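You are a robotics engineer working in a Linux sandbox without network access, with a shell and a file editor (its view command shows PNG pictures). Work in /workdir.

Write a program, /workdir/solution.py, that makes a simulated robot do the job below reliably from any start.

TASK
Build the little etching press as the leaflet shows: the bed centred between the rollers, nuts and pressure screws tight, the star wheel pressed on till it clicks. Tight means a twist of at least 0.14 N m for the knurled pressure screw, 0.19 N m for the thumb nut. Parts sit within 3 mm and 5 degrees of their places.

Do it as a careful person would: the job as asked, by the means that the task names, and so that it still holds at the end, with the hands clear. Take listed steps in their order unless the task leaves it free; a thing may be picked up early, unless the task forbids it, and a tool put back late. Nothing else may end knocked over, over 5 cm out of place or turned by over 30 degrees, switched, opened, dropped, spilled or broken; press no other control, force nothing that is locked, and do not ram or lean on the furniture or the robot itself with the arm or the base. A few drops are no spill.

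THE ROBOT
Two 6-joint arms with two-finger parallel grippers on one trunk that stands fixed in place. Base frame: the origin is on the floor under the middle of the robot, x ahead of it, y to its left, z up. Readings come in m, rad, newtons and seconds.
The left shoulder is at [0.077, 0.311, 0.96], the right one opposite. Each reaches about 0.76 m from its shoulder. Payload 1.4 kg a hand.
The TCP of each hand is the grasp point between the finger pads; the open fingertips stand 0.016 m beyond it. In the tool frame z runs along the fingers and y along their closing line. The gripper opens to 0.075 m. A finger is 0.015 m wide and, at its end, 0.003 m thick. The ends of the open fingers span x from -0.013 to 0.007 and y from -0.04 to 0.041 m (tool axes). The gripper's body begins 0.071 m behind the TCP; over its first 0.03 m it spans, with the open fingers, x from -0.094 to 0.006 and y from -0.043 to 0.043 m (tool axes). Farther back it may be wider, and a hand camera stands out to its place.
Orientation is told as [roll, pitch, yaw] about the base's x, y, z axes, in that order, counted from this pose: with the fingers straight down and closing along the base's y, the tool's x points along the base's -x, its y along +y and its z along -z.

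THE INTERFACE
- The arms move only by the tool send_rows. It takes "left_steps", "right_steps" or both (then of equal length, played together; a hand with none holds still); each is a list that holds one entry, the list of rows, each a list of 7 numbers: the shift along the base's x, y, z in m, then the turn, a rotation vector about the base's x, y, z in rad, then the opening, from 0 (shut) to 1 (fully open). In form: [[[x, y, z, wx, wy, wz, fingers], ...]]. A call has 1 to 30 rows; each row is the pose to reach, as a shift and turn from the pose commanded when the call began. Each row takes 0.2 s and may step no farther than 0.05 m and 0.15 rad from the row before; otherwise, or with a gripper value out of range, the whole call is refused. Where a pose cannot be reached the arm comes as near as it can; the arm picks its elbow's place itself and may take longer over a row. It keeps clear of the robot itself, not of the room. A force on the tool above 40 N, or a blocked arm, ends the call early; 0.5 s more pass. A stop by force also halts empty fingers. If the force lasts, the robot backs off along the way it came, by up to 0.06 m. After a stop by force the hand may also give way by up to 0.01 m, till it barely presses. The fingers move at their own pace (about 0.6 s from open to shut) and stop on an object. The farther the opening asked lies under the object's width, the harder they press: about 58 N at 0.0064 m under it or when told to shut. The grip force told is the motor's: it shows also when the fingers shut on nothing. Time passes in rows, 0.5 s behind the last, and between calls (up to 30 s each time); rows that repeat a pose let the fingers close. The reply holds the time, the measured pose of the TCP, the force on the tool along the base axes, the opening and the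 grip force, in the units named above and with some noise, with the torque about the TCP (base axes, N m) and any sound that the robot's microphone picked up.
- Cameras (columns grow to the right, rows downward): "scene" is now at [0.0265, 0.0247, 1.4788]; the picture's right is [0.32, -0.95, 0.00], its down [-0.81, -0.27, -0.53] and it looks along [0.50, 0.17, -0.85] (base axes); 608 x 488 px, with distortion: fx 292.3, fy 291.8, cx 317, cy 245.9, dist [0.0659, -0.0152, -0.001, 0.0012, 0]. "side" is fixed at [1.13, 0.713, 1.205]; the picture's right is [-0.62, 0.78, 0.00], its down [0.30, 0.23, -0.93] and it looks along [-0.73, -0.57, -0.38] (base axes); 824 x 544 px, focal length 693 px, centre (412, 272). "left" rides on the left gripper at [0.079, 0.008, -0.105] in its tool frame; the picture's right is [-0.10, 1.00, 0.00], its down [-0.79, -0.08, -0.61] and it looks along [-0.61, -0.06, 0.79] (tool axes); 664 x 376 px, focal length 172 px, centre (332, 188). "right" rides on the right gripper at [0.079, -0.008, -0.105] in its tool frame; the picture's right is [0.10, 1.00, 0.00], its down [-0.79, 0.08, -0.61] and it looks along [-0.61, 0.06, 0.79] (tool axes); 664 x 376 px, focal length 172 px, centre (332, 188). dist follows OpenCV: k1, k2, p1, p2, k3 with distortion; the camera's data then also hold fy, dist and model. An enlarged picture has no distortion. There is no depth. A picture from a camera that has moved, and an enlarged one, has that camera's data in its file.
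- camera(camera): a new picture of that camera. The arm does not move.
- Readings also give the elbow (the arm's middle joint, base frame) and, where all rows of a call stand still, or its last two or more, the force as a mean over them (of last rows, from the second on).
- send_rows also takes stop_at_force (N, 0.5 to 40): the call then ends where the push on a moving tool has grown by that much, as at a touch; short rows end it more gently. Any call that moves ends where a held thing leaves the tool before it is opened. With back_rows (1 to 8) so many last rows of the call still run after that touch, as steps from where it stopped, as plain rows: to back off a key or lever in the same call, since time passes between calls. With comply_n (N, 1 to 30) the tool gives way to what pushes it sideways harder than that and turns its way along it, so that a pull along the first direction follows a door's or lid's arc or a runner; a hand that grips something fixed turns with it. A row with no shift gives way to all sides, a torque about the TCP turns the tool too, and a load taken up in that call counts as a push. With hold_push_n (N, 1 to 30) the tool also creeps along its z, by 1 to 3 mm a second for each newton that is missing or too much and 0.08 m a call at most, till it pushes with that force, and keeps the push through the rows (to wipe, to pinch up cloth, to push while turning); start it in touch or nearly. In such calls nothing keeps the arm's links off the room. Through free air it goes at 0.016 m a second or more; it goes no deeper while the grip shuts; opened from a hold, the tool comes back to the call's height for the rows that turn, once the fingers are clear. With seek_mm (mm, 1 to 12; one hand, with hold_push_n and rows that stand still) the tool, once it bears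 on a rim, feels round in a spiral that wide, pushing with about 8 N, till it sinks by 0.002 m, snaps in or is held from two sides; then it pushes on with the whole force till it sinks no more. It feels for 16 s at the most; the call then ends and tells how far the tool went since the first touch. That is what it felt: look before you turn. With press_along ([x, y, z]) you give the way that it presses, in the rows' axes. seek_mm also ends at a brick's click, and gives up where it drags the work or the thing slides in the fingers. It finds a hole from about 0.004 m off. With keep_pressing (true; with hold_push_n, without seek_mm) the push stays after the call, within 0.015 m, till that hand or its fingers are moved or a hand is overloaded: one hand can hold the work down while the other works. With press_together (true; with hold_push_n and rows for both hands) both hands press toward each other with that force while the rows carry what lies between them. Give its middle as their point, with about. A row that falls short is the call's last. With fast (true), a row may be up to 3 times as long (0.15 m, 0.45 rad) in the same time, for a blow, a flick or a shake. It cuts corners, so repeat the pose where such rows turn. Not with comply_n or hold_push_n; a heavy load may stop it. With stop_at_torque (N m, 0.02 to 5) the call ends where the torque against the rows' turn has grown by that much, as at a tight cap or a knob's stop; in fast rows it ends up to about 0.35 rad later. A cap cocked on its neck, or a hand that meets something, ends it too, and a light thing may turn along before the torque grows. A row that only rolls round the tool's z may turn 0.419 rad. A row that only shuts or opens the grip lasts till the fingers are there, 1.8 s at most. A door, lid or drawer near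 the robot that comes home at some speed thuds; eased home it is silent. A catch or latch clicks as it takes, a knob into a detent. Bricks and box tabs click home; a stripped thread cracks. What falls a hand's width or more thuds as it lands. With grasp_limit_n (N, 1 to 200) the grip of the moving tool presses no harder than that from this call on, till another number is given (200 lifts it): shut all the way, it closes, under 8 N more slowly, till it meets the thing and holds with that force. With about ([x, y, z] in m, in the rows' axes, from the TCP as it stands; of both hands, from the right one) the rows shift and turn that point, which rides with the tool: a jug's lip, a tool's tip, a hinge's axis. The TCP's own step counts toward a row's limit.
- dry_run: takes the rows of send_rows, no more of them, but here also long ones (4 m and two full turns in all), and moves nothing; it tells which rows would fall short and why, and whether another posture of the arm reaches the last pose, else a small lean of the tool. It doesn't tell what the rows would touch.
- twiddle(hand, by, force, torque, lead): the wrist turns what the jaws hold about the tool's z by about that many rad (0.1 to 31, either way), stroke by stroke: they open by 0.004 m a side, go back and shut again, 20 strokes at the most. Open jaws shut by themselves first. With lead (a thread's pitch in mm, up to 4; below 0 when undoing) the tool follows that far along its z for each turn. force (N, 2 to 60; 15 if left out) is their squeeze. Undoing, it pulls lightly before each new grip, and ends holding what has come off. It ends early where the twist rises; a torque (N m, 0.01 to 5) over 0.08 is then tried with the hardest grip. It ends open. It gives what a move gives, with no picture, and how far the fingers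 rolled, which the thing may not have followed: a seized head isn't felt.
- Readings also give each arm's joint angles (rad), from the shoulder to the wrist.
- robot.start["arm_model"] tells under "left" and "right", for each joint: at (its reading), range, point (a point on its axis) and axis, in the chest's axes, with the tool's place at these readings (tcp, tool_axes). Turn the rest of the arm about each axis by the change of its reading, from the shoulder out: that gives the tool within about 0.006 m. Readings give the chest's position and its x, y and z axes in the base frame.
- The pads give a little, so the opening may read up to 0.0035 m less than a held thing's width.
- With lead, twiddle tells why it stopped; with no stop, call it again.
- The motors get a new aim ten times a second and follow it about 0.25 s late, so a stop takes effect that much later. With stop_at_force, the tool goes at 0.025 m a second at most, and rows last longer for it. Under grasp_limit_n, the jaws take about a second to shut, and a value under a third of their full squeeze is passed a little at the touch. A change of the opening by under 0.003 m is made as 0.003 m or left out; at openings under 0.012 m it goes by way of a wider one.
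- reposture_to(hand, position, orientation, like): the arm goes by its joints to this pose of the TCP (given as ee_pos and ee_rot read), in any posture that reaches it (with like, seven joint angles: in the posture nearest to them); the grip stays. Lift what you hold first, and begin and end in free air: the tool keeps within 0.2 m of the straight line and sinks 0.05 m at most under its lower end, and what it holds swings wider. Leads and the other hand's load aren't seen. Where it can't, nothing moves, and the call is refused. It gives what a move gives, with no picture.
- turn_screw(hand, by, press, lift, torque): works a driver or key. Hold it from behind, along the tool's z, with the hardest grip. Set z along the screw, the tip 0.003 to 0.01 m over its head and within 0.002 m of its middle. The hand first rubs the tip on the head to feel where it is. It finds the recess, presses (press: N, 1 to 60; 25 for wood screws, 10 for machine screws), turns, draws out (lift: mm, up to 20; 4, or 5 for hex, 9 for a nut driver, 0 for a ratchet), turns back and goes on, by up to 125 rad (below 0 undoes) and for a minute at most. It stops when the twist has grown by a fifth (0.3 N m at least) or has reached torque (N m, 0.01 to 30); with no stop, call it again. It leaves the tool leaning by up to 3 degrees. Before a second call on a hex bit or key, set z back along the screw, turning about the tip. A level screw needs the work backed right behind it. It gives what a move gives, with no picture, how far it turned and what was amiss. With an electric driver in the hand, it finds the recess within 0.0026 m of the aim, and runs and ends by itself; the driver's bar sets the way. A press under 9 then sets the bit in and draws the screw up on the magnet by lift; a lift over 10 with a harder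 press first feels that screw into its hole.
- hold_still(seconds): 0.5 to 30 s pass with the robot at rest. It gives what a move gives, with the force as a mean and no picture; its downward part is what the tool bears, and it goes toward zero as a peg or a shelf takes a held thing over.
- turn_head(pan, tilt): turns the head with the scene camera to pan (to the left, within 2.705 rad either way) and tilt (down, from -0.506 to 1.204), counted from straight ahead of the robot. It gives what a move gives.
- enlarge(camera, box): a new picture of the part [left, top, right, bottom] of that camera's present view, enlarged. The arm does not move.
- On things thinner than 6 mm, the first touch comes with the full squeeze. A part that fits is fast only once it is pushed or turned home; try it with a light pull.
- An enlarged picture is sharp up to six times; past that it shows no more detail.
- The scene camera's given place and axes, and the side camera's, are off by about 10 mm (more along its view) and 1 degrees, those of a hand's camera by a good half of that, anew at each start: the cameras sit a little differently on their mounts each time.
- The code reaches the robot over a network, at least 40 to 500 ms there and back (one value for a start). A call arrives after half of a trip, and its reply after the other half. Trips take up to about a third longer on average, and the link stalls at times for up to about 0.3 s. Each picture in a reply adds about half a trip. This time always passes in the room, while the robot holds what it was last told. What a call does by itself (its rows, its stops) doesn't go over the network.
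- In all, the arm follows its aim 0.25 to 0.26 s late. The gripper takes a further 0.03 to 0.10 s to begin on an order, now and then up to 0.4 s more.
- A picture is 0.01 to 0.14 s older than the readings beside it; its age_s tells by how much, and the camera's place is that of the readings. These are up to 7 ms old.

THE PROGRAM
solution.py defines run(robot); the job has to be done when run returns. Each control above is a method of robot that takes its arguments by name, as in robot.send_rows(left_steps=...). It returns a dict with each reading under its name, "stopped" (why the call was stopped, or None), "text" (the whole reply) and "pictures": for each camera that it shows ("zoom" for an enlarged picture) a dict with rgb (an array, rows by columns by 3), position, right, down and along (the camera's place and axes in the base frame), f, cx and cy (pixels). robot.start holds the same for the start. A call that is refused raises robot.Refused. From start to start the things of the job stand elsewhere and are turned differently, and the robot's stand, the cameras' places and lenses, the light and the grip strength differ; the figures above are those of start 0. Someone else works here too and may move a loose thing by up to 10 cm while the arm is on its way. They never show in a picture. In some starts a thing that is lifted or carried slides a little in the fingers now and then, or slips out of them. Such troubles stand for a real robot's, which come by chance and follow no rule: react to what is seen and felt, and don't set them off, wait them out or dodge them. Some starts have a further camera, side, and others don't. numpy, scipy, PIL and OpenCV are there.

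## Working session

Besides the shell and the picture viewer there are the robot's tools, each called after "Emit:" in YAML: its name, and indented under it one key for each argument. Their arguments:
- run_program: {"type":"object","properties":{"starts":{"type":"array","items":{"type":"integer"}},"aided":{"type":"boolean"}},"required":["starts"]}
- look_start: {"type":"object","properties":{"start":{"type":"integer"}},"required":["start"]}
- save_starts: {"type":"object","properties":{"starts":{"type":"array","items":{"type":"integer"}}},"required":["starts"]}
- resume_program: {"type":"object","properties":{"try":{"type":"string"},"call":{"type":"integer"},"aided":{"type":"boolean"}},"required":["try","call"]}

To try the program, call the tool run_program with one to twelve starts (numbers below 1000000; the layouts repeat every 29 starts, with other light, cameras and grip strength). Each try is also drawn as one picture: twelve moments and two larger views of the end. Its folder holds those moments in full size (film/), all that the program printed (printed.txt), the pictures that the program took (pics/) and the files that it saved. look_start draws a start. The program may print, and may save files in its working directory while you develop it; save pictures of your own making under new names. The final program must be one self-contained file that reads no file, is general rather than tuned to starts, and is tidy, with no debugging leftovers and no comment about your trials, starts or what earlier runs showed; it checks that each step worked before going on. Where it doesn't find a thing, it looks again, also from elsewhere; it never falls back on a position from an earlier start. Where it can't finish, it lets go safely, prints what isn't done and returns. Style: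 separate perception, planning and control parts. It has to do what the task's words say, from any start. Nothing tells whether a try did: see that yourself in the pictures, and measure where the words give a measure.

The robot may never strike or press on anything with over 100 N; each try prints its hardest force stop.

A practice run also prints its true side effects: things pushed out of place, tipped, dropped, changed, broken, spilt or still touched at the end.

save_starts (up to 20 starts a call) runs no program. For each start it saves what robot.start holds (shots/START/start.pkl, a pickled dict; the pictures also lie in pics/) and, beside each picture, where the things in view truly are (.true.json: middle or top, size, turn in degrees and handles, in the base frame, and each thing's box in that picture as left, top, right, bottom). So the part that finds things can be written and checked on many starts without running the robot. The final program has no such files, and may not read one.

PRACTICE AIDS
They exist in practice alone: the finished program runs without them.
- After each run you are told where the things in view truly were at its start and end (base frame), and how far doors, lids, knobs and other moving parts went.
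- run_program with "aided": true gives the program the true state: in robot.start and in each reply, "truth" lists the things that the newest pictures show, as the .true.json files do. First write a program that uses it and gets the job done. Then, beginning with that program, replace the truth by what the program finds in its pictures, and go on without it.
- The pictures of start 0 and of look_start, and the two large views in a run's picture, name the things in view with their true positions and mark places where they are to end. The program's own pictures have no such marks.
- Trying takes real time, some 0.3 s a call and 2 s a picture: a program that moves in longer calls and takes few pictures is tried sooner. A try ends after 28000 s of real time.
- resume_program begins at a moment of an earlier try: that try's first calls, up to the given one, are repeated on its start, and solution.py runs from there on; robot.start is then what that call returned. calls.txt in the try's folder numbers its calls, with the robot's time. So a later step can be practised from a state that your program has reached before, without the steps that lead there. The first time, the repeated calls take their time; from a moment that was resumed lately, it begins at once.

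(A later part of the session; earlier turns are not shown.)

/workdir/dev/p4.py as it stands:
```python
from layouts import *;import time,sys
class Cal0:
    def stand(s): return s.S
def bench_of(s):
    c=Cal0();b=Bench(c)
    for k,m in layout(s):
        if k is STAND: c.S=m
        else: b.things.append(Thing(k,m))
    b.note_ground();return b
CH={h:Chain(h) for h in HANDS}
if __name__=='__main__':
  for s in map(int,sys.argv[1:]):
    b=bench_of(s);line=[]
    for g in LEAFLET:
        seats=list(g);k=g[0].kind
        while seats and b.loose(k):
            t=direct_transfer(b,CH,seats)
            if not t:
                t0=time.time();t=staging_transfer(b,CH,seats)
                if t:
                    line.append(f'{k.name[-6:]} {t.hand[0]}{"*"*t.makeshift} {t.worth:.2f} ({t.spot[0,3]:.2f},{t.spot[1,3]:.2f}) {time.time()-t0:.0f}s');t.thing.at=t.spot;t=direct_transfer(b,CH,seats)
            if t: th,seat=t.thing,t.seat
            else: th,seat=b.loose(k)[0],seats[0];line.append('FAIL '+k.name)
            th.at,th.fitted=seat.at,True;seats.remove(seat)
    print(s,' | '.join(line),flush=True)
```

```bash
cd /workdir && cp dev/exp.py dev/exp_drop.py; echo "released" > dev/flags.txt; cd dev && python -c "import harness" && timeout 300 python p4.py 11 25 28 26 | cut -c1-150; rm -rf ../runs/0[0-3]*/pics ../runs/0[0-3]*/film; df -h /workdir | tail -1
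```

```text
11  block l* 0.51 (0.32,0.02) 3s | bridge l* 0.64 (0.56,0.28) 5s | bridge l* 0.44 (0.60,0.44) 2s
25 bridge l* 0.43 (0.64,0.22) 3s | mb nut r 1.10 (0.38,-0.24) 11s
28 roller l 1.14 (0.34,0.00) 7s | bridge l* 0.65 (0.54,0.34) 2s
26  block r 0.65 (0.40,-0.24) 1s
/dev/vda        252G  9.3G   72G  12% /
```

Emit:
run_program:
  starts: [45,47,48,24,54,55,27,28,12]
  aided: true

```text
start 45: the program ran to its end; ended at 2112 s after 1076 calls; force stops 0; side effects: none; picture: runs/048_start45/film.png
truly, at the start (base frame, m): press stand middle [0.536, 0.049, 0.825], turned -92.0 degrees; long drive roller middle [0.388, 0.387, 0.765], turned -2.0 degrees; short pressure roller middle [0.464, 0.383, 0.765], turned 159.0 degrees; press bed middle [0.487, 0.2, 0.751], turned -84.0 degrees; bearing block middle [0.321, 0.099, 0.754], turned 90.0 degrees; bridge middle [0.543, 0.411, 0.748], turned -3.0 degrees; bearing block middle [0.507, -0.458, 0.754], turned -115.0 degrees; bridge middle [0.66, 0.253, 0.748], turned -166.0 degrees; knurled pressure screw middle [0.564, -0.297, 0.768], turned -99.0 degrees; thumb nut middle [0.306, -0.162, 0.747], turned -89.0 degrees; thumb nut middle [0.566, -0.174, 0.747], turned -110.0 degrees; knurled pressure screw middle [0.555, -0.356, 0.768], turned -99.0 degrees; thumb nut middle [0.436, -0.263, 0.747], turned -85.0 degrees; thumb nut middle [0.554, -0.221, 0.747], turned -84.0 degrees; star wheel middle [0.44, -0.121, 0.754], turned -157.0 degrees; roller cradle middle [0.427, 0.391, 0.747], turned -102.0 degrees
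truly, at the end (base frame, m): press stand middle [0.536, 0.049, 0.825], turned -92.0 degrees; long drive roller middle [0.536, 0.038, 0.812], turned -3.0 degrees; short pressure roller middle [0.536, 0.05, 0.854], turned -2.0 degrees; press bed middle [0.536, 0.05, 0.841], turned -92.0 degrees; bearing block middle [0.539, 0.108, 0.874], turned 88.0 degrees; bridge middle [0.539, 0.108, 0.898], turned -92.0 degrees; bearing block middle [0.534, -0.01, 0.874], turned -92.0 degrees; bridge middle [0.533, -0.011, 0.898], turned -92.0 degrees; knurled pressure screw middle [0.539, 0.108, 0.914], turned -52.0 degrees; thumb nut middle [0.583, 0.106, 0.909], turned -10.0 degrees; thumb nut middle [0.495, 0.109, 0.909], turned -140.0 degrees; knurled pressure screw middle [0.533, -0.011, 0.914], turned -47.0 degrees; thumb nut middle [0.578, -0.012, 0.909], turned -60.0 degrees; thumb nut middle [0.49, -0.008, 0.909], turned -73.0 degrees; star wheel middle [0.532, -0.035, 0.812], turned 177.0 degrees; roller cradle middle [0.426, 0.391, 0.747], turned -102.0 degrees
the press is built

start 47: the program ran to its end; ended at 1891 s after 1152 calls; force stops 0; side effects: none; picture: runs/048_start47/film.png
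truly, at the start (base frame, m): press stand middle [0.536, 0.154, 0.825], turned -86.0 degrees; long drive roller middle [0.402, 0.478, 0.765], turned 9.0 degrees; short pressure roller middle [0.478, 0.489, 0.765], turned 170.0 degrees; press bed middle [0.463, 0.315, 0.751], turned -93.0 degrees; bearing block middle [0.362, 0.026, 0.754], turned 83.0 degrees; bridge middle [0.652, 0.377, 0.748], turned 137.0 degrees; bearing block middle [0.366, 0.085, 0.754], turned 84.0 degrees; bridge middle [0.717, 0.266, 0.748], turned 137.0 degrees; knurled pressure screw middle [0.609, -0.22, 0.768], turned -90.0 degrees; thumb nut middle [0.43, -0.12, 0.747], turned -101.0 degrees; thumb nut middle [0.51, -0.144, 0.747], turned -92.0 degrees; knurled pressure screw middle [0.609, -0.28, 0.768], turned -90.0 degrees; thumb nut middle [0.448, -0.203, 0.747], turned -59.0 degrees; thumb nut middle [0.363, -0.151, 0.747], turned -95.0 degrees; star wheel middle [0.678, -0.023, 0.754], turned -36.0 degrees; roller cradle middle [0.44, 0.49, 0.747], turned -91.0 degrees
truly, at the end (base frame, m): press stand middle [0.537, 0.154, 0.825], turned -86.0 degrees; long drive roller middle [0.537, 0.143, 0.812], turned 4.0 degrees; short pressure roller middle [0.536, 0.155, 0.854], turned 4.0 degrees; press bed middle [0.536, 0.155, 0.841], turned -86.0 degrees; bearing block middle [0.532, 0.213, 0.874], turned 94.0 degrees; bridge middle [0.533, 0.213, 0.898], turned 95.0 degrees; bearing block middle [0.541, 0.095, 0.874], turned 94.0 degrees; bridge middle [0.54, 0.095, 0.898], turned 94.0 degrees; knurled pressure screw middle [0.533, 0.213, 0.914], turned -36.0 degrees; thumb nut middle [0.576, 0.216, 0.909], turned -33.0 degrees; thumb nut middle [0.488, 0.21, 0.909],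 turned -39.0 degrees; knurled pressure screw middle [0.54, 0.095, 0.914], turned -36.0 degrees; thumb nut middle [0.497, 0.092, 0.909], turned -67.0 degrees; thumb nut middle [0.585, 0.098, 0.909], turned -47.0 degrees; star wheel middle [0.542, 0.07, 0.812], turned 7.0 degrees; roller cradle middle [0.439, 0.49, 0.747], turned -91.0 degrees
trouble: the fingers missed the bridge
trouble: the thumb nut is not where it was
the press is built

start 48: the program ran to its end; ended at 1870 s after 1164 calls; force stops 0; side effects: none; picture: runs/048_start48/film.png
truly, at the start (base frame, m): press stand middle [0.52, 0.098, 0.825], turned -89.0 degrees; long drive roller middle [0.405, 0.445, 0.765], turned 6.0 degrees; short pressure roller middle [0.482, 0.451, 0.765], turned 166.0 degrees; press bed middle [0.427, 0.236, 0.751], turned -89.0 degrees; bearing block middle [0.374, -0.084, 0.754], turned -49.0 degrees; bridge middle [0.643, 0.306, 0.748], turned -12.0 degrees; bearing block middle [0.514, -0.32, 0.754], turned 173.0 degrees; bridge middle [0.612, 0.544, 0.748], turned -34.0 degrees; knurled pressure screw middle [0.641, -0.251, 0.768], turned -107.0 degrees; thumb nut middle [0.388, -0.198, 0.747], turned -33.0 degrees; thumb nut middle [0.398, -0.13, 0.747], turned -93.0 degrees; knurled pressure screw middle [0.623, -0.308, 0.768], turned -107.0 degrees; thumb nut middle [0.373, -0.279, 0.747], turned -97.0 degrees; thumb nut middle [0.453, -0.292, 0.747], turned -75.0 degrees; star wheel middle [0.548, -0.099, 0.754], turned 105.0 degrees; roller cradle middle [0.444, 0.454, 0.747], turned -95.0 degrees
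truly, at the end (base frame, m): press stand middle [0.52, 0.096, 0.825], turned -90.0 degrees; long drive roller middle [0.52, 0.086, 0.812], turned 0.0 degrees; short pressure roller middle [0.52, 0.098, 0.854], turned 0.0 degrees; press bed middle [0.521, 0.096, 0.841], turned -90.0 degrees; bearing block middle [0.52, 0.156, 0.874], turned -90.0 degrees; bridge middle [0.52, 0.037, 0.898], turned 91.0 degrees; bearing block middle [0.52, 0.038, 0.874], turned 90.0 degrees; bridge middle [0.52, 0.156, 0.898], turned -90.0 degrees; knurled pressure screw middle [0.52, 0.156, 0.914], turned -58.0 degrees; thumb nut middle [0.564, 0.037, 0.909], turned 19.0 degrees; thumb nut middle [0.564, 0.155, 0.909], turned -31.0 degrees; knurled pressure screw middle [0.52, 0.037, 0.914], turned -62.0 degrees; thumb nut middle [0.476, 0.037, 0.909], turned -89.0 degrees; thumb nut middle [0.476, 0.155, 0.909], turned -73.0 degrees; star wheel middle [0.52, 0.012, 0.812], turned 0.0 degrees; roller cradle middle [0.444, 0.454, 0.747], turned -94.0 degrees
the press is built

start 24: the program ran to its end; ended at 2180 s after 1018 calls; force stops 0; side effects: none; picture: runs/048_start24/film.png
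truly, at the start (base frame, m): press stand middle [0.429, 0.033, 0.825], turned -96.0 degrees; long drive roller middle [0.363, 0.347, 0.765], turned 31.0 degrees; short pressure roller middle [0.43, 0.386, 0.765], turned -168.0 degrees; press bed middle [0.479, 0.19, 0.751], turned -90.0 degrees; bearing block middle [0.513, -0.397, 0.754], turned -109.0 degrees; bridge middle [0.635, 0.364, 0.748], turned 92.0 degrees; bearing block middle [0.357, -0.197, 0.754], turned -180.0 degrees; bridge middle [0.668, 0.204, 0.748], turned 26.0 degrees; knurled pressure screw middle [0.611, -0.315, 0.768], turned -81.0 degrees; thumb nut middle [0.412, -0.132, 0.747], turned -76.0 degrees; thumb nut middle [0.494, -0.247, 0.747], turned -84.0 degrees; knurled pressure screw middle [0.62, -0.374, 0.768], turned -81.0 degrees; thumb nut middle [0.427, -0.194, 0.747], turned 5.0 degrees; thumb nut middle [0.365, -0.277, 0.747], turned -111.0 degrees; star wheel middle [0.621, -0.159, 0.754], turned -49.0 degrees; roller cradle middle [0.394, 0.372, 0.747], turned -69.0 degrees
truly, at the end (base frame, m): press stand middle [0.428, 0.033, 0.825], turned -96.0 degrees; long drive roller middle [0.427, 0.023, 0.812], turned -6.0 degrees; short pressure roller middle [0.428, 0.035, 0.854], turned -6.0 degrees; press bed middle [0.429, 0.034, 0.841], turned -96.0 degrees; bearing block middle [0.435, 0.092, 0.874], turned -96.0 degrees; bridge middle [0.435, 0.091, 0.898], turned 84.0 degrees; bearing block middle [0.422, -0.025, 0.874], turned 84.0 degrees; bridge middle [0.422, -0.026, 0.898], turned 84.0 degrees; knurled pressure screw middle [0.422, -0.026, 0.914], turned -25.0 degrees; thumb nut middle [0.478, 0.087, 0.909], turned -36.0 degrees; thumb nut middle [0.391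, 0.097, 0.909], turned -60.0 degrees; knurled pressure screw middle [0.435, 0.091, 0.914], turned -6.0 degrees; thumb nut middle [0.466, -0.03, 0.909], turned 9.0 degrees; thumb nut middle [0.378, -0.021, 0.909], turned -110.0 degrees; star wheel middle [0.419, -0.05, 0.812], turned 174.0 degrees; roller cradle middle [0.393, 0.372, 0.747], turned -69.0 degrees
trouble: the thumb nut is not in the hand
trouble: the thumb nut does not lie as it seemed to
the press is built

start 54: the program ran to its end; ended at 2216 s after 1190 calls; force stops 0; side effects: none; picture: runs/048_start54/film.png
truly, at the start (base frame, m): press stand middle [0.568, 0.048, 0.825], turned -95.0 degrees; long drive roller middle [0.51, 0.384, 0.765], turned 41.0 degrees; short pressure roller middle [0.57, 0.432, 0.765], turned -159.0 degrees; press bed middle [0.52, 0.21, 0.751], turned -90.0 degrees; bearing block middle [0.616, -0.224, 0.754], turned 61.0 degrees; bridge middle [0.402, 0.385, 0.748], turned 159.0 degrees; bearing block middle [0.369, -0.184, 0.754], turned -3.0 degrees; bridge middle [0.7, 0.241, 0.748], turned -27.0 degrees; knurled pressure screw middle [0.701, -0.199, 0.768], turned -89.0 degrees; thumb nut middle [0.429, -0.249, 0.747], turned -178.0 degrees; thumb nut middle [0.541, -0.289, 0.747], turned -119.0 degrees; knurled pressure screw middle [0.702, -0.259, 0.768], turned -89.0 degrees; thumb nut middle [0.398, -0.324, 0.747], turned -97.0 degrees; thumb nut middle [0.539, -0.339, 0.747], turned -70.0 degrees; star wheel middle [0.501, -0.143, 0.754], turned -87.0 degrees; roller cradle middle [0.537, 0.413, 0.747], turned -60.0 degrees
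truly, at the end (base frame, m): press stand middle [0.567, 0.05, 0.825], turned -94.0 degrees; long drive roller middle [0.566, 0.039, 0.812], turned -5.0 degrees; short pressure roller middle [0.567, 0.051, 0.854], turned -4.0 degrees; press bed middle [0.567, 0.05, 0.841], turned -95.0 degrees; bearing block middle [0.572, 0.109, 0.874], turned 86.0 degrees; bridge middle [0.572, 0.108, 0.898], turned 86.0 degrees; bearing block middle [0.563, -0.009, 0.874], turned 86.0 degrees; bridge middle [0.562, -0.009, 0.898], turned -95.0 degrees; knurled pressure screw middle [0.572, 0.108, 0.914], turned -62.0 degrees; thumb nut middle [0.615, 0.105, 0.909], turned -135.0 degrees; thumb nut middle [0.519, -0.006, 0.909], turned -120.0 degrees; knurled pressure screw middle [0.562, -0.009, 0.914], turned -38.0 degrees; thumb nut middle [0.607, -0.012, 0.909], turned -82.0 degrees; thumb nut middle [0.528, 0.112, 0.909], turned -67.0 degrees; star wheel middle [0.56, -0.034, 0.812], turned 175.0 degrees; roller cradle middle [0.537, 0.413, 0.747], turned -60.0 degrees
trouble: the bearing block is not where it was
the press is built

start 55: the program ran to its end; ended at 3069 s after 1649 calls; force stops 0; side effects: none; picture: runs/048_start55/film.png
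truly, at the start (base frame, m): press stand middle [0.59, 0.076, 0.825], turned -93.0 degrees; long drive roller middle [0.506, 0.417, 0.765], turned -9.0 degrees; short pressure roller middle [0.581, 0.403, 0.765], turned 151.0 degrees; press bed middle [0.525, 0.254, 0.751], turned -96.0 degrees; bearing block middle [0.435, 0.143, 0.754], turned 117.0 degrees; bridge middle [0.746, 0.326, 0.748], turned -102.0 degrees; bearing block middle [0.541, -0.299, 0.754], turned 111.0 degrees; bridge middle [0.371, 0.327, 0.748], turned 176.0 degrees; knurled pressure screw middle [0.598, -0.268, 0.768], turned -87.0 degrees; thumb nut middle [0.368, -0.185, 0.747], turned -101.0 degrees; thumb nut middle [0.473, -0.089, 0.747], turned -103.0 degrees; knurled pressure screw middle [0.6, -0.328, 0.768], turned -87.0 degrees; thumb nut middle [0.385, -0.298, 0.747], turned 84.0 degrees; thumb nut middle [0.472, -0.289, 0.747], turned -68.0 degrees; star wheel middle [0.602, -0.113, 0.754], turned -41.0 degrees; roller cradle middle [0.545, 0.416, 0.747], turned -110.0 degrees
truly, at the end (base frame, m): press stand middle [0.59, 0.076, 0.825], turned -93.0 degrees; long drive roller middle [0.589, 0.064, 0.812], turned -3.0 degrees; short pressure roller middle [0.589, 0.075, 0.854], turned -3.0 degrees; press bed middle [0.588, 0.075, 0.841], turned -93.0 degrees; bearing block middle [0.586, 0.017, 0.874], turned 87.0 degrees; bridge middle [0.586, 0.017, 0.898], turned -93.0 degrees; bearing block middle [0.593, 0.135, 0.874], turned 87.0 degrees; bridge middle [0.593, 0.135, 0.898], turned -92.0 degrees; knurled pressure screw middle [0.586, 0.017, 0.914], turned -42.0 degrees; thumb nut middle [0.549, 0.137, 0.91], turned 129.0 degrees; thumb nut middle [0.637,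 0.132, 0.909], turned -97.0 degrees; knurled pressure screw middle [0.593, 0.135, 0.914], turned -60.0 degrees; thumb nut middle [0.63, 0.014, 0.909], turned 72.0 degrees; thumb nut middle [0.543, 0.019, 0.909], turned -63.0 degrees; star wheel middle [0.612, -0.014, 0.797], turned -106.0 degrees; roller cradle middle [0.545, 0.416, 0.747], turned -110.0 degrees
trouble: the right arm was stopped on its way: stopped in row 9 (right hand): the held thing left the tool; the commanded pose is now the measured one
trouble: the left arm was stopped on its way: stopped in row 12 (left hand): the held thing left the tool; the commanded pose is now the measured one
trouble: the left arm was stopped on its way: stopped in row 6 (left hand): the held thing left the tool; the commanded pose is now the measured one
trouble: the thumb nut does not find its thread
trouble: the right arm was stopped on its way: stopped in row 22 (right hand): the held thing left the tool; the commanded pose is now the measured one
trouble: no star wheel is in sight
trouble: no star wheel is in sight

start 27: the program ran to its end; ended at 1754 s after 920 calls; force stops 0; side effects: mp nut0 on the floor; picture: runs/048_start27/film.png
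truly, at the start (base frame, m): press stand middle [0.519, 0.198, 0.825], turned -96.0 degrees; long drive roller middle [0.448, 0.529, 0.765], turned -4.0 degrees; short pressure roller middle [0.524, 0.522, 0.765], turned 157.0 degrees; press bed middle [0.513, 0.372, 0.751], turned -90.0 degrees; bearing block middle [0.354, 0.258, 0.754], turned -73.0 degrees; bridge middle [0.668, 0.624, 0.748], turned 143.0 degrees; bearing block middle [0.633, 0.001, 0.754], turned -88.0 degrees; bridge middle [0.701, 0.422, 0.748], turned 69.0 degrees; knurled pressure screw middle [0.566, -0.177, 0.768], turned -118.0 degrees; thumb nut middle [0.314, 0.025, 0.747], turned -82.0 degrees; thumb nut middle [0.453, -0.137, 0.747], turned -98.0 degrees; knurled pressure screw middle [0.537, -0.23, 0.768], turned -118.0 degrees; thumb nut middle [0.386, -0.156, 0.747], turned -79.0 degrees; thumb nut middle [0.319, -0.134, 0.747], turned -106.0 degrees; star wheel middle [0.455, 0.009, 0.754], turned -57.0 degrees; roller cradle middle [0.487, 0.531, 0.747], turned -104.0 degrees
truly, at the end (base frame, m): press stand middle [0.519, 0.198, 0.825], turned -96.0 degrees; long drive roller middle [0.518, 0.186, 0.812], turned -6.0 degrees; short pressure roller middle [0.519, 0.197, 0.854], turned -6.0 degrees; press bed middle [0.519, 0.196, 0.841], turned -96.0 degrees; bearing block middle [0.513, 0.139, 0.874], turned -96.0 degrees; bridge middle [0.514, 0.139, 0.898], turned 84.0 degrees; bearing block middle [0.525, 0.256, 0.874], turned -96.0 degrees; bridge middle [0.526, 0.256, 0.898], turned 85.0 degrees; knurled pressure screw middle [0.566, -0.177, 0.768], turned -118.0 degrees; thumb nut middle [-1.13, 0.491, 0.013], turned -175.0 degrees; thumb nut middle [0.481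, 0.261, 0.909], turned -62.0 degrees; knurled pressure screw middle [0.537, -0.23, 0.768], turned -118.0 degrees; thumb nut middle [0.557, 0.134, 0.909], turned -24.0 degrees; thumb nut middle [0.569, 0.252, 0.909], turned -18.0 degrees; star wheel middle [0.455, 0.009, 0.754], turned -57.0 degrees; roller cradle middle [0.487, 0.531, 0.747], turned -104.0 degrees
trouble: the thumb nut is not on its thread
trouble: no thumb nut is in sight
trouble: no thumb nut is in sight
trouble: no thumb nut is in sight

start 28: the program ran to its end; ended at 1804 s after 1056 calls; force stops 0; side effects: none; picture: runs/048_start28/film.png
truly, at the start (base frame, m): press stand middle [0.43, 0.147, 0.825], turned 94.0 degrees; long drive roller middle [0.414, 0.457, 0.765], turned 4.0 degrees; short pressure roller middle [0.491, 0.46, 0.765], turned 165.0 degrees; press bed middle [0.518, 0.3, 0.751], turned -94.0 degrees; bearing block middle [0.432, -0.001, 0.754], turned -37.0 degrees; bridge middle [0.667, 0.257, 0.748], turned 172.0 degrees; bearing block middle [0.53, -0.301, 0.754], turned -163.0 degrees; bridge middle [0.62, 0.46, 0.748], turned -28.0 degrees; knurled pressure screw middle [0.65, -0.188, 0.768], turned -57.0 degrees; thumb nut middle [0.43, -0.097, 0.747], turned 23.0 degrees; thumb nut middle [0.472, -0.179, 0.747], turned -84.0 degrees; knurled pressure screw middle [0.683, -0.238, 0.768], turned -57.0 degrees; thumb nut middle [0.389, -0.245, 0.747], turned -91.0 degrees; thumb nut middle [0.346, -0.114, 0.747], turned -108.0 degrees; star wheel middle [0.577, -0.049, 0.754], turned -31.0 degrees; roller cradle middle [0.453, 0.465, 0.747], turned -96.0 degrees
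truly, at the end (base frame, m): press stand middle [0.43, 0.147, 0.825], turned 94.0 degrees; long drive roller middle [0.431, 0.136, 0.812], turned 4.0 degrees; short pressure roller middle [0.43, 0.148, 0.854], turned 4.0 degrees; press bed middle [0.429, 0.148, 0.841], turned -86.0 degrees; bearing block middle [0.435, 0.089, 0.874], turned -86.0 degrees; bridge middle [0.435, 0.088, 0.898], turned -86.0 degrees; bearing block middle [0.425, 0.206, 0.874], turned 94.0 degrees; bridge middle [0.426, 0.205, 0.898], turned -86.0 degrees; knurled pressure screw middle [0.426, 0.205, 0.914], turned -9.0 degrees; thumb nut middle [0.478, 0.091, 0.909], turned 63.0 degrees; thumb nut middle [0.382, 0.202, 0.909], turned -32.0 degrees; knurled pressure screw middle [0.435, 0.088, 0.914], turned 3.0 degrees; thumb nut middle [0.391, 0.085, 0.909], turned -84.0 degrees; thumb nut middle [0.47, 0.209, 0.909], turned -39.0 degrees; star wheel middle [0.436, 0.063, 0.812], turned 4.0 degrees; roller cradle middle [0.452, 0.464, 0.747], turned -96.0 degrees
the press is built

start 12: the program ran to its end; ended at 1965 s after 1194 calls; force stops 0; side effects: none; picture: runs/048_start12/film.png
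truly, at the start (base frame, m): press stand middle [0.56, 0.033, 0.825], turned 93.0 degrees; long drive roller middle [0.344, 0.372, 0.765], turned 8.0 degrees; short pressure roller middle [0.42, 0.381, 0.765], turned 169.0 degrees; press bed middle [0.486, 0.192, 0.751], turned -96.0 degrees; bearing block middle [0.534, -0.338, 0.754], turned 172.0 degrees; bridge middle [0.674, 0.351, 0.748], turned -143.0 degrees; bearing block middle [0.39, -0.098, 0.754], turned -33.0 degrees; bridge middle [0.538, 0.359, 0.748], turned 20.0 degrees; knurled pressure screw middle [0.643, -0.287, 0.768], turned -80.0 degrees; thumb nut middle [0.399, -0.193, 0.747], turned -16.0 degrees; thumb nut middle [0.316, -0.24, 0.747], turned -89.0 degrees; knurled pressure screw middle [0.654, -0.346, 0.768], turned -80.0 degrees; thumb nut middle [0.419, -0.378, 0.747], turned -102.0 degrees; thumb nut middle [0.373, -0.267, 0.747], turned 9.0 degrees; star wheel middle [0.532, -0.143, 0.754], turned -45.0 degrees; roller cradle middle [0.382, 0.383, 0.747], turned -92.0 degrees
truly, at the end (base frame, m): press stand middle [0.56, 0.033, 0.825], turned 93.0 degrees; long drive roller middle [0.561, 0.022, 0.812], turned 2.0 degrees; short pressure roller middle [0.56, 0.034, 0.854], turned 3.0 degrees; press bed middle [0.561, 0.034, 0.841], turned -88.0 degrees; bearing block middle [0.557, 0.092, 0.874], turned 93.0 degrees; bridge middle [0.564, -0.026, 0.898], turned -88.0 degrees; bearing block middle [0.563, -0.026, 0.874], turned -87.0 degrees; bridge middle [0.558, 0.092, 0.898], turned 93.0 degrees; knurled pressure screw middle [0.564, -0.026, 0.914], turned -40.0 degrees; thumb nut middle [0.601, 0.094, 0.909], turned 27.0 degrees; thumb nut middle [0.514, 0.09, 0.909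], turned -78.0 degrees; knurled pressure screw middle [0.558, 0.092, 0.914], turned -32.0 degrees; thumb nut middle [0.519, -0.028, 0.909], turned -96.0 degrees; thumb nut middle [0.607, -0.024, 0.909], turned 70.0 degrees; star wheel middle [0.564, -0.051, 0.812], turned 3.0 degrees; roller cradle middle [0.381, 0.383, 0.747], turned -92.0 degrees
trouble: the left arm was stopped on its way: stopped in row 5 (left hand): the held thing left the tool; the commanded pose is now the measured one
the press is built
```

```bash
cd /workdir; wc -l src/*.py; ls runs | tail -20
```

```text
     9 src/_head.py
   218 src/a_geometry.py
   106 src/b_mesh.py
   221 src/c_parts.py
   184 src/d_edges.py
    75 src/e_calibration.py
   144 src/f_bench.py
   343 src/g_eyes.py
   138 src/h_room.py
   355 src/i_plans.py
   161 src/k_arm.py
   347 src/l_worker.py
   222 src/m_threads.py
   107 src/n_wheel.py
   148 src/o_job.py
  2778 total
046_start11
046_start12
046_start14
046_start15
046_start20
047_start16
047_start18
047_start19
047_start24
047_start25
047_start26
048_start12
048_start24
048_start27
048_start28
048_start45
048_start47
048_start48
048_start54
048_start55
```

```bash
cd /workdir; cat src/m_threads.py
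```

```text
# ======================================================================================
# Control: nuts and screws. The wrist can't stand over them, so the whole hand swings about the thread.
# ======================================================================================
class Thread:
    """In mm the pitch, how far over its seat the thread takes hold, and from where on it surely hasn't; tight in N m."""

    def __init__(self, pitch, catch, amiss, tight):
        self.pitch, self.catch, self.amiss, self.tight = pitch / 1000, catch / 1000, amiss / 1000, tight


THREADS = {NUT: Thread(1.0, 6.2, 8, 0.19), SCREW: Thread(1.25, 6.7, 10, 0.14)}
QUICK_STEP, TURN_STEP, SLOW_STEP = 0.28, 0.2, 0.13
FIRST_TURN, HOLDING_TURN, SEATED = 45 * DEG, 20 * DEG, 0.001
TURN_GRIP, RESISTANCE = 36, 0.1
FEELING_REACH, IN_THE_MOUTH, THREAD_PLAY = 0.003, 0.0027, 0.0018


def dip_onto_thread(worker, arm, seat, turn, stand):
    """Lets the held nut or screw down from just over its thread, and bears on it lightly."""
    point = arm.grip[:3, 3]
    goal = arm.dipped(arm.tool, point, worker.height(arm, seat, stand) - seat.entry + 0.004)
    for force in (0, 1.5, 3):
        if worker.height(arm, seat, stand) > max(THREADS[seat.kind].catch, seat.entry - 0.003):
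            arm.press(goal, point, -force * EZ)
            log('dip', force, rel(arm, seat, turn, stand), arm.force)


def feel_for_thread(worker, arm, seat, stand):
    """Draws the held part to and fro over the thread's end until it sinks in or is held from the sides.

    Gives the stand's pose and whether it came to that."""
    point, deep, off = arm.grip[:3, 3], worker.depthward(arm), worker.offset(arm, seat, stand)
    over = moved(arm.tool, deep * (off @ deep) / 2 - off * [1, 1, 0] - 0.001 * EZ)
    for way in (-deep, deep)[::1 if off @ deep > 0 else -1] * 2:
        if off[2] < seat.entry - IN_THE_MOUTH:
            break
        arm.press(moved(over, FEELING_REACH * way), point, 2 * (way - EZ), 6)
        stand = worker.sight(arm, seat, stand)
        before, off = off, worker.offset(arm, seat, stand)
        log('felt', (off * 1000).round(1), arm.force)
        if norm((off - before)[:2]) < THREAD_PLAY and norm(off[:2]) < FEELING_REACH:
            return stand, True
    return stand, off[2] < seat.entry - IN_THE_MOUTH


def sink_to_thread(worker, arm, seat, turn, stand):
    """Lets a part that is on its stud or in its hole down to where the thread begins; tells whether it got there."""
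    thread = THREADS[seat.kind]
    for force in (1.5, 3):
        if worker.height(arm, seat, stand) > thread.amiss - 0.0008:
            goal = moved(stand @ seat.at @ turn @ inverse(arm.grip), (thread.catch - 0.001) * EZ)
            arm.press(goal, arm.grip[:3, 3], -force * EZ)
            stand = worker.sight(arm, seat, stand)
            log('sink', rel(arm, seat, turn, stand), arm.force)
    return worker.height(arm, seat, stand) < thread.amiss


def start_thread(worker, arm):
    """Gives the held part a part of a turn; tells whether there was room for enough of it to take hold."""
    point, yaw = arm.grip[:3, 3], heading(arm.tool)
    at = pose(position=apply(arm.tool, point))
    stroke = Stroke(worker.bench, arm.chain, arm.held, at, 0, (inverse(pose(rot_z(yaw), at[:3, 3])) @ arm.tool)[None])
    if not (stroke.worth and stroke.end < yaw < stroke.begin + 0.2):
        return False
    postures = arm.chain.joints(stroke.tools(at, swing(yaw, max(stroke.end, yaw - FIRST_TURN), SLOW_STEP)))
    arm.follow(postures, lead=np.array([arm.bend(q, point, -3 * EZ) for q in postures]), free=False)
    log('first turn', (yaw - stroke.end) / DEG)
    return yaw - stroke.end > HOLDING_TURN


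def stands_pull(arm):
    """Whether the held part stays down under a light pull."""
    point, before = arm.grip[:3, 3], arm.tool
    arm.press(moved(before, 0.004 * EZ), point, 3 * EZ)
    rise = apply(arm.tool, point)[2] - apply(before, point)[2]
    log('pull', rise * 1000, arm.force)
    return rise < 0.009


def put_on_thread(worker, arm, seat, for_good=True):
    """Stands the held nut or screw on its thread and lets it go; for good, it first gets a part of a turn."""
    thread, turn = THREADS[seat.kind], worker.bring(arm, seat)
    stand = worker.seen_stand(arm)
    for aside in worker.asides(arm):
        stand = worker.line_up(arm, seat, turn, stand, aside)
        dip_onto_thread(worker, arm, seat, turn, stand)
        stand = worker.sight(arm, seat, stand)
        log('seen', rel(arm, seat, turn, stand))
        stand, found = feel_for_thread(worker, arm, seat, stand)
        if found and sink_to_thread(worker, arm, seat, turn, stand) and not (for_good and start_thread(worker, arm)):
            break
        if for_good and stands_pull(arm):
            break
        if not worker.draw_back(arm, seat, stand):
            break
    else:
        raise Mishap(f"the {seat.kind.name} does not find its thread")
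    thing = worker.release(arm, TURN_HOVER * EZ)
    thing.at, thing.fitted = moved(seat.at if for_good else stand @ seat.at, thread.catch * EZ), for_good
    truth(worker, arm, seat, 'released')


class Turner:
    """Runs down and tightens a nut or a screw that is on its thread, with the hand that swings best there."""

    def __init__(self, worker, thing, seat):
        self.worker, self.thing, self.seat, self.thread = worker, thing, seat, THREADS[thing.kind]
        self.at = worker.bench.stand @ thing.at
        self.stroke = max((Stroke(worker.bench, chain, thing, self.at, self.height, thing.kind.grasps[:len(STEEP_TILTS)])
                           for chain in worker.chains.values()), key=lambda stroke: stroke.worth)
        if not self.stroke.worth:
            raise Mishap(f"no hand can turn the {thing.kind.name}")
        self.arm, self.opening = worker.arms[self.stroke.hand], thing.kind.width + TURN_SPARE + 0.002
        self.middle, self.span = (self.stroke.begin + self.stroke.end) / 2, self.stroke.begin - self.stroke.end
        self.idle, self.deeper = [0.06], 0.0
        log('stroke', self.arm.hand, self.stroke.begin/DEG, self.stroke.end/DEG, math.acos(-self.stroke.grasp[2,2])/DEG)

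    @property
    def height(self):
        return max(self.thing.at[2, 3] - self.seat.at[2, 3], 0)

    @property
    def barely_on(self):
        return self.height > self.thread.catch - 0.7 * self.thread.pitch

    def look(self, stand=None):
        """Measures where the part is, trusting its distance little; given the stand, how far it is over its seat."""
        kind, eyes = self.thing.kind, self.worker.eyes
        shot = eyes.shot_of(self.arm, kind, moved(self.at, -0.004 * EZ), 0.012)
        seen = eyes.closely(shot, kind.mesh, self.at, variances([0.0015, 0.0015, 0.003], [0.01, 0.01, 0.001]),
                            shot.screen(self.worker.bench, kind, self.at, [self.thing]), 0.008)
        if seen is None or not eyes.coloured(shot, kind, seen):
            return False
        sight = unit(apply(seen, kind.solids[0][0][:3, 3]) - shot.camera[:3, 3])
        if stand is None:
            self.at = pose(self.at[:3, :3], seen[:3, 3] + 0.6 * sight * (sight @ (self.at - seen)[:3, 3]))
            return True
        nearby = eyes.stand_nearby(shot, stand)
        home = (stand if nearby is None else nearby) @ self.seat.at
        upward = EZ - 0.9 * sight * sight[2]
        height = upward @ (seen - home)[:3, 3] / upward[2]
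        self.at, self.thing.at = moved(home, height * EZ), moved(self.seat.at, height * EZ)
        log('height', (apply(inverse(home), seen[:3, 3]) * 1000).round(1), height * 1000)
        return apart(seen, self.at)[0] < 0.008

    def inspect(self):
        """With the hand over the part, measures how far that still has to go."""
        arm = self.arm
        arm.set_fingers(self.opening)
        if apart(arm.tool, self.at)[0] < 0.06:
            arm.straight(moved(arm.tool, TURN_HOVER * EZ), 0.012)
        self.worker.travel(arm, arm.chain.joints(moved(self.stroke.tools(self.at, self.middle), TURN_HOVER * EZ)))
        stand = self.worker.seen_stand(arm)
        self.at = stand @ self.thing.at
        if not self.look(stand):
            self.worker.bench.things.remove(self.thing)
            raise Mishap(f"the {self.thing.kind.name} is not on its thread")

    def swing_back(self, yaw):
        """Opens the fingers, swings the hand back to a heading and notes how deep the part lies between them."""
        arm = self.arm
        now = self.middle + wrap(heading(arm.tool) - self.middle)
        back = arm.chain.joints(self.stroke.tools(self.at, swing(now, yaw, QUICK_STEP)))
        arm.follow([arm.q, arm.q, *back], self.opening, fast=True)
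        log('  back', ((apply(arm.tool, PINCH) - apply(self.stroke.tools(self.at, yaw), PINCH)) * 1000).round(1))
        self.look()
        arm.settle(self.stroke.tools(self.at, yaw), PINCH, slackness((3, 3, 2.5), (4, 4, 15)), 2)
        self.deeper = (apply(arm.tool, PINCH) - self.at[:3, 3]) @ rot_z(yaw)[:, 0]

    def turn(self, begin, end, grip):
        """Grips and turns; returns the twist beyond that of a free turn, or None if the fingers slid off."""
        arm, slowly = self.arm, self.barely_on
        tools = self.stroke.tools(self.at, swing(begin, end, SLOW_STEP if slowly else TURN_STEP), self.deeper)
        forth = [arm.q] * (3 if arm.opening else 0) + list(arm.chain.joints(tools))
        push = np.array([arm.bend(q, PINCH, -2 * EZ * slowly) for q in forth])
        ran = arm.follow(forth, 0.0, push, free=False, fast=True, grasp_limit_n=grip)
        astray = apply(arm.tool, PINCH) - apply(tools[-1], PINCH)
        log('  forth', (begin - end) / DEG, (astray * 1000).round(1), 'F', arm.force, 'M', arm.moment[2], 'w %.4f' % arm.width, arm.reply[arm.hand + '_grasp_force'], 'h %.1f' % (self.height * 1000))
        truth(self.worker, arm, self.seat, 'turn' if self.height > 0.0003 else 'stop')
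        drop = min(self.thread.pitch * (begin - end) / (2 * math.pi), self.height)
        self.at, self.thing.at = moved(self.at, -drop * EZ), moved(self.thing.at, -drop * EZ)
        if not ran or arm.width < self.thing.kind.width - 0.004 or norm(astray[:2]) > 0.009:
            return None
        twist = arm.moment[2] - np.median(self.idle)
        if twist < RESISTANCE:
            self.idle.append(arm.moment[2])
        return twist

    def turn_until(self, wanted, yaws, grip=TURN_GRIP):
        """One stroke with halts at the headings; tells whether the twist was reached, or gives None."""
        self.swing_back(yaws[0])
        for begin, end in zip(yaws, yaws[1:]):
            twist = self.turn(begin, end, grip)
            if twist is None or twist > wanted:
                return None if twist is None else True
        return False

    def run_down(self):
        """Long strokes, near the seat bit by bit; tells whether the part then resists."""
        a_stroke = self.thread.pitch * self.span / (2 * math.pi)
        for _ in range(int((1.1 * self.height + 0.001) / a_stroke) + 1):
            bits = 1 if self.height > a_stroke + 0.0003 else int(self.span / (35 * DEG)) + 1
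            resists = self.turn_until(RESISTANCE, np.linspace(self.stroke.begin, self.stroke.end, bits + 1))
            if resists is not False:
                return bool(resists) or self.height < SEATED
        return False

    def tighten(self):
        """Winds the wrist up in small steps; tells whether the twist got safely over the tight one."""
        yaws = self.middle + np.linspace(1, -1, 8) * min(0.2, self.span / 2)
        return any(self.turn_until(self.thread.tight + 0.07, yaws, grip) for grip in (40, 45, 50))

    def work(self):
        tight = 0
        for _ in range(8):
            self.inspect()
            if self.height < min(tight, 2.5) * SEATED:
                self.thing.at = self.seat.at
                return
            self.arm.straight(self.stroke.tools(self.at, self.middle), 0.01)
            tight = tight + 1 if self.run_down() and self.tighten() else 0
        raise Mishap(f"the {self.thing.kind.name} does not get tight")
```

```bash
cd /workdir; cat dev/lg.sh; grep -n -i "mishap\|SNAPSHOT" runs/048_start27/log.txt | cut -c1-200; cat runs/048_start27/printed.txt | tail
```

```text
#!/bin/bash
# lg.sh RUN START regex : compact log lines
d=$(ls -d /workdir/runs/$(printf %03d $((10#$1)))_start$2 | head -1)
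sed 's/^\[ *\([0-9]*\) *\([0-9]*\)[.0-9]* *[0-9]*\]/\1 \2s/' $d/log.txt | grep -E "${3:-.}" | cut -c1-${4:-170}
94:[  68   61.1   74] SNAPSHOT room call 68
95:[  68   61.1   89] SNAPSHOT 0 call 68
126:[  97  112.9  129] SNAPSHOT 1 call 97
158:[ 133  162.9  172] SNAPSHOT 2 call 133
188:[ 165  210.5  212] SNAPSHOT 3 call 165
217:[ 193  246.3  245] SNAPSHOT 4 call 193
246:[ 230  289.9  280] SNAPSHOT 5 call 230
274:[ 267  333.4  320] SNAPSHOT 6 call 267
301:[ 295  366.7  351] SNAPSHOT 7 call 295
443:[ 409  567.1  658] SNAPSHOT 8 call 409
565:[ 512  754.0  947] SNAPSHOT 9 call 512
599:[ 549  803.9 1006] MISHAP the thumb nut is not on its thread
600:[ 549  803.9 1006] SNAPSHOT mishap549 call 549
787:[ 719 1170.4 1441] SNAPSHOT 10 call 719
805:[ 764 1311.5 1515] MISHAP no thumb nut is in sight
806:[ 764 1311.5 1515] SNAPSHOT mishap764 call 764
822:[ 817 1457.7 1598] MISHAP no thumb nut is in sight
823:[ 817 1457.7 1598] SNAPSHOT mishap817 call 817
838:[ 869 1607.0 1683] MISHAP no thumb nut is in sight
839:[ 869 1607.0 1683] SNAPSHOT mishap869 call 869
858:[ 920 1753.4 1789] MISHAP no thumb nut is in sight
859:[ 920 1753.4 1789] SNAPSHOT mishap920 call 920
trouble: the thumb nut is not on its thread
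trouble: no thumb nut is in sight
trouble: no thumb nut is in sight
trouble: no thumb nut is in sight
```

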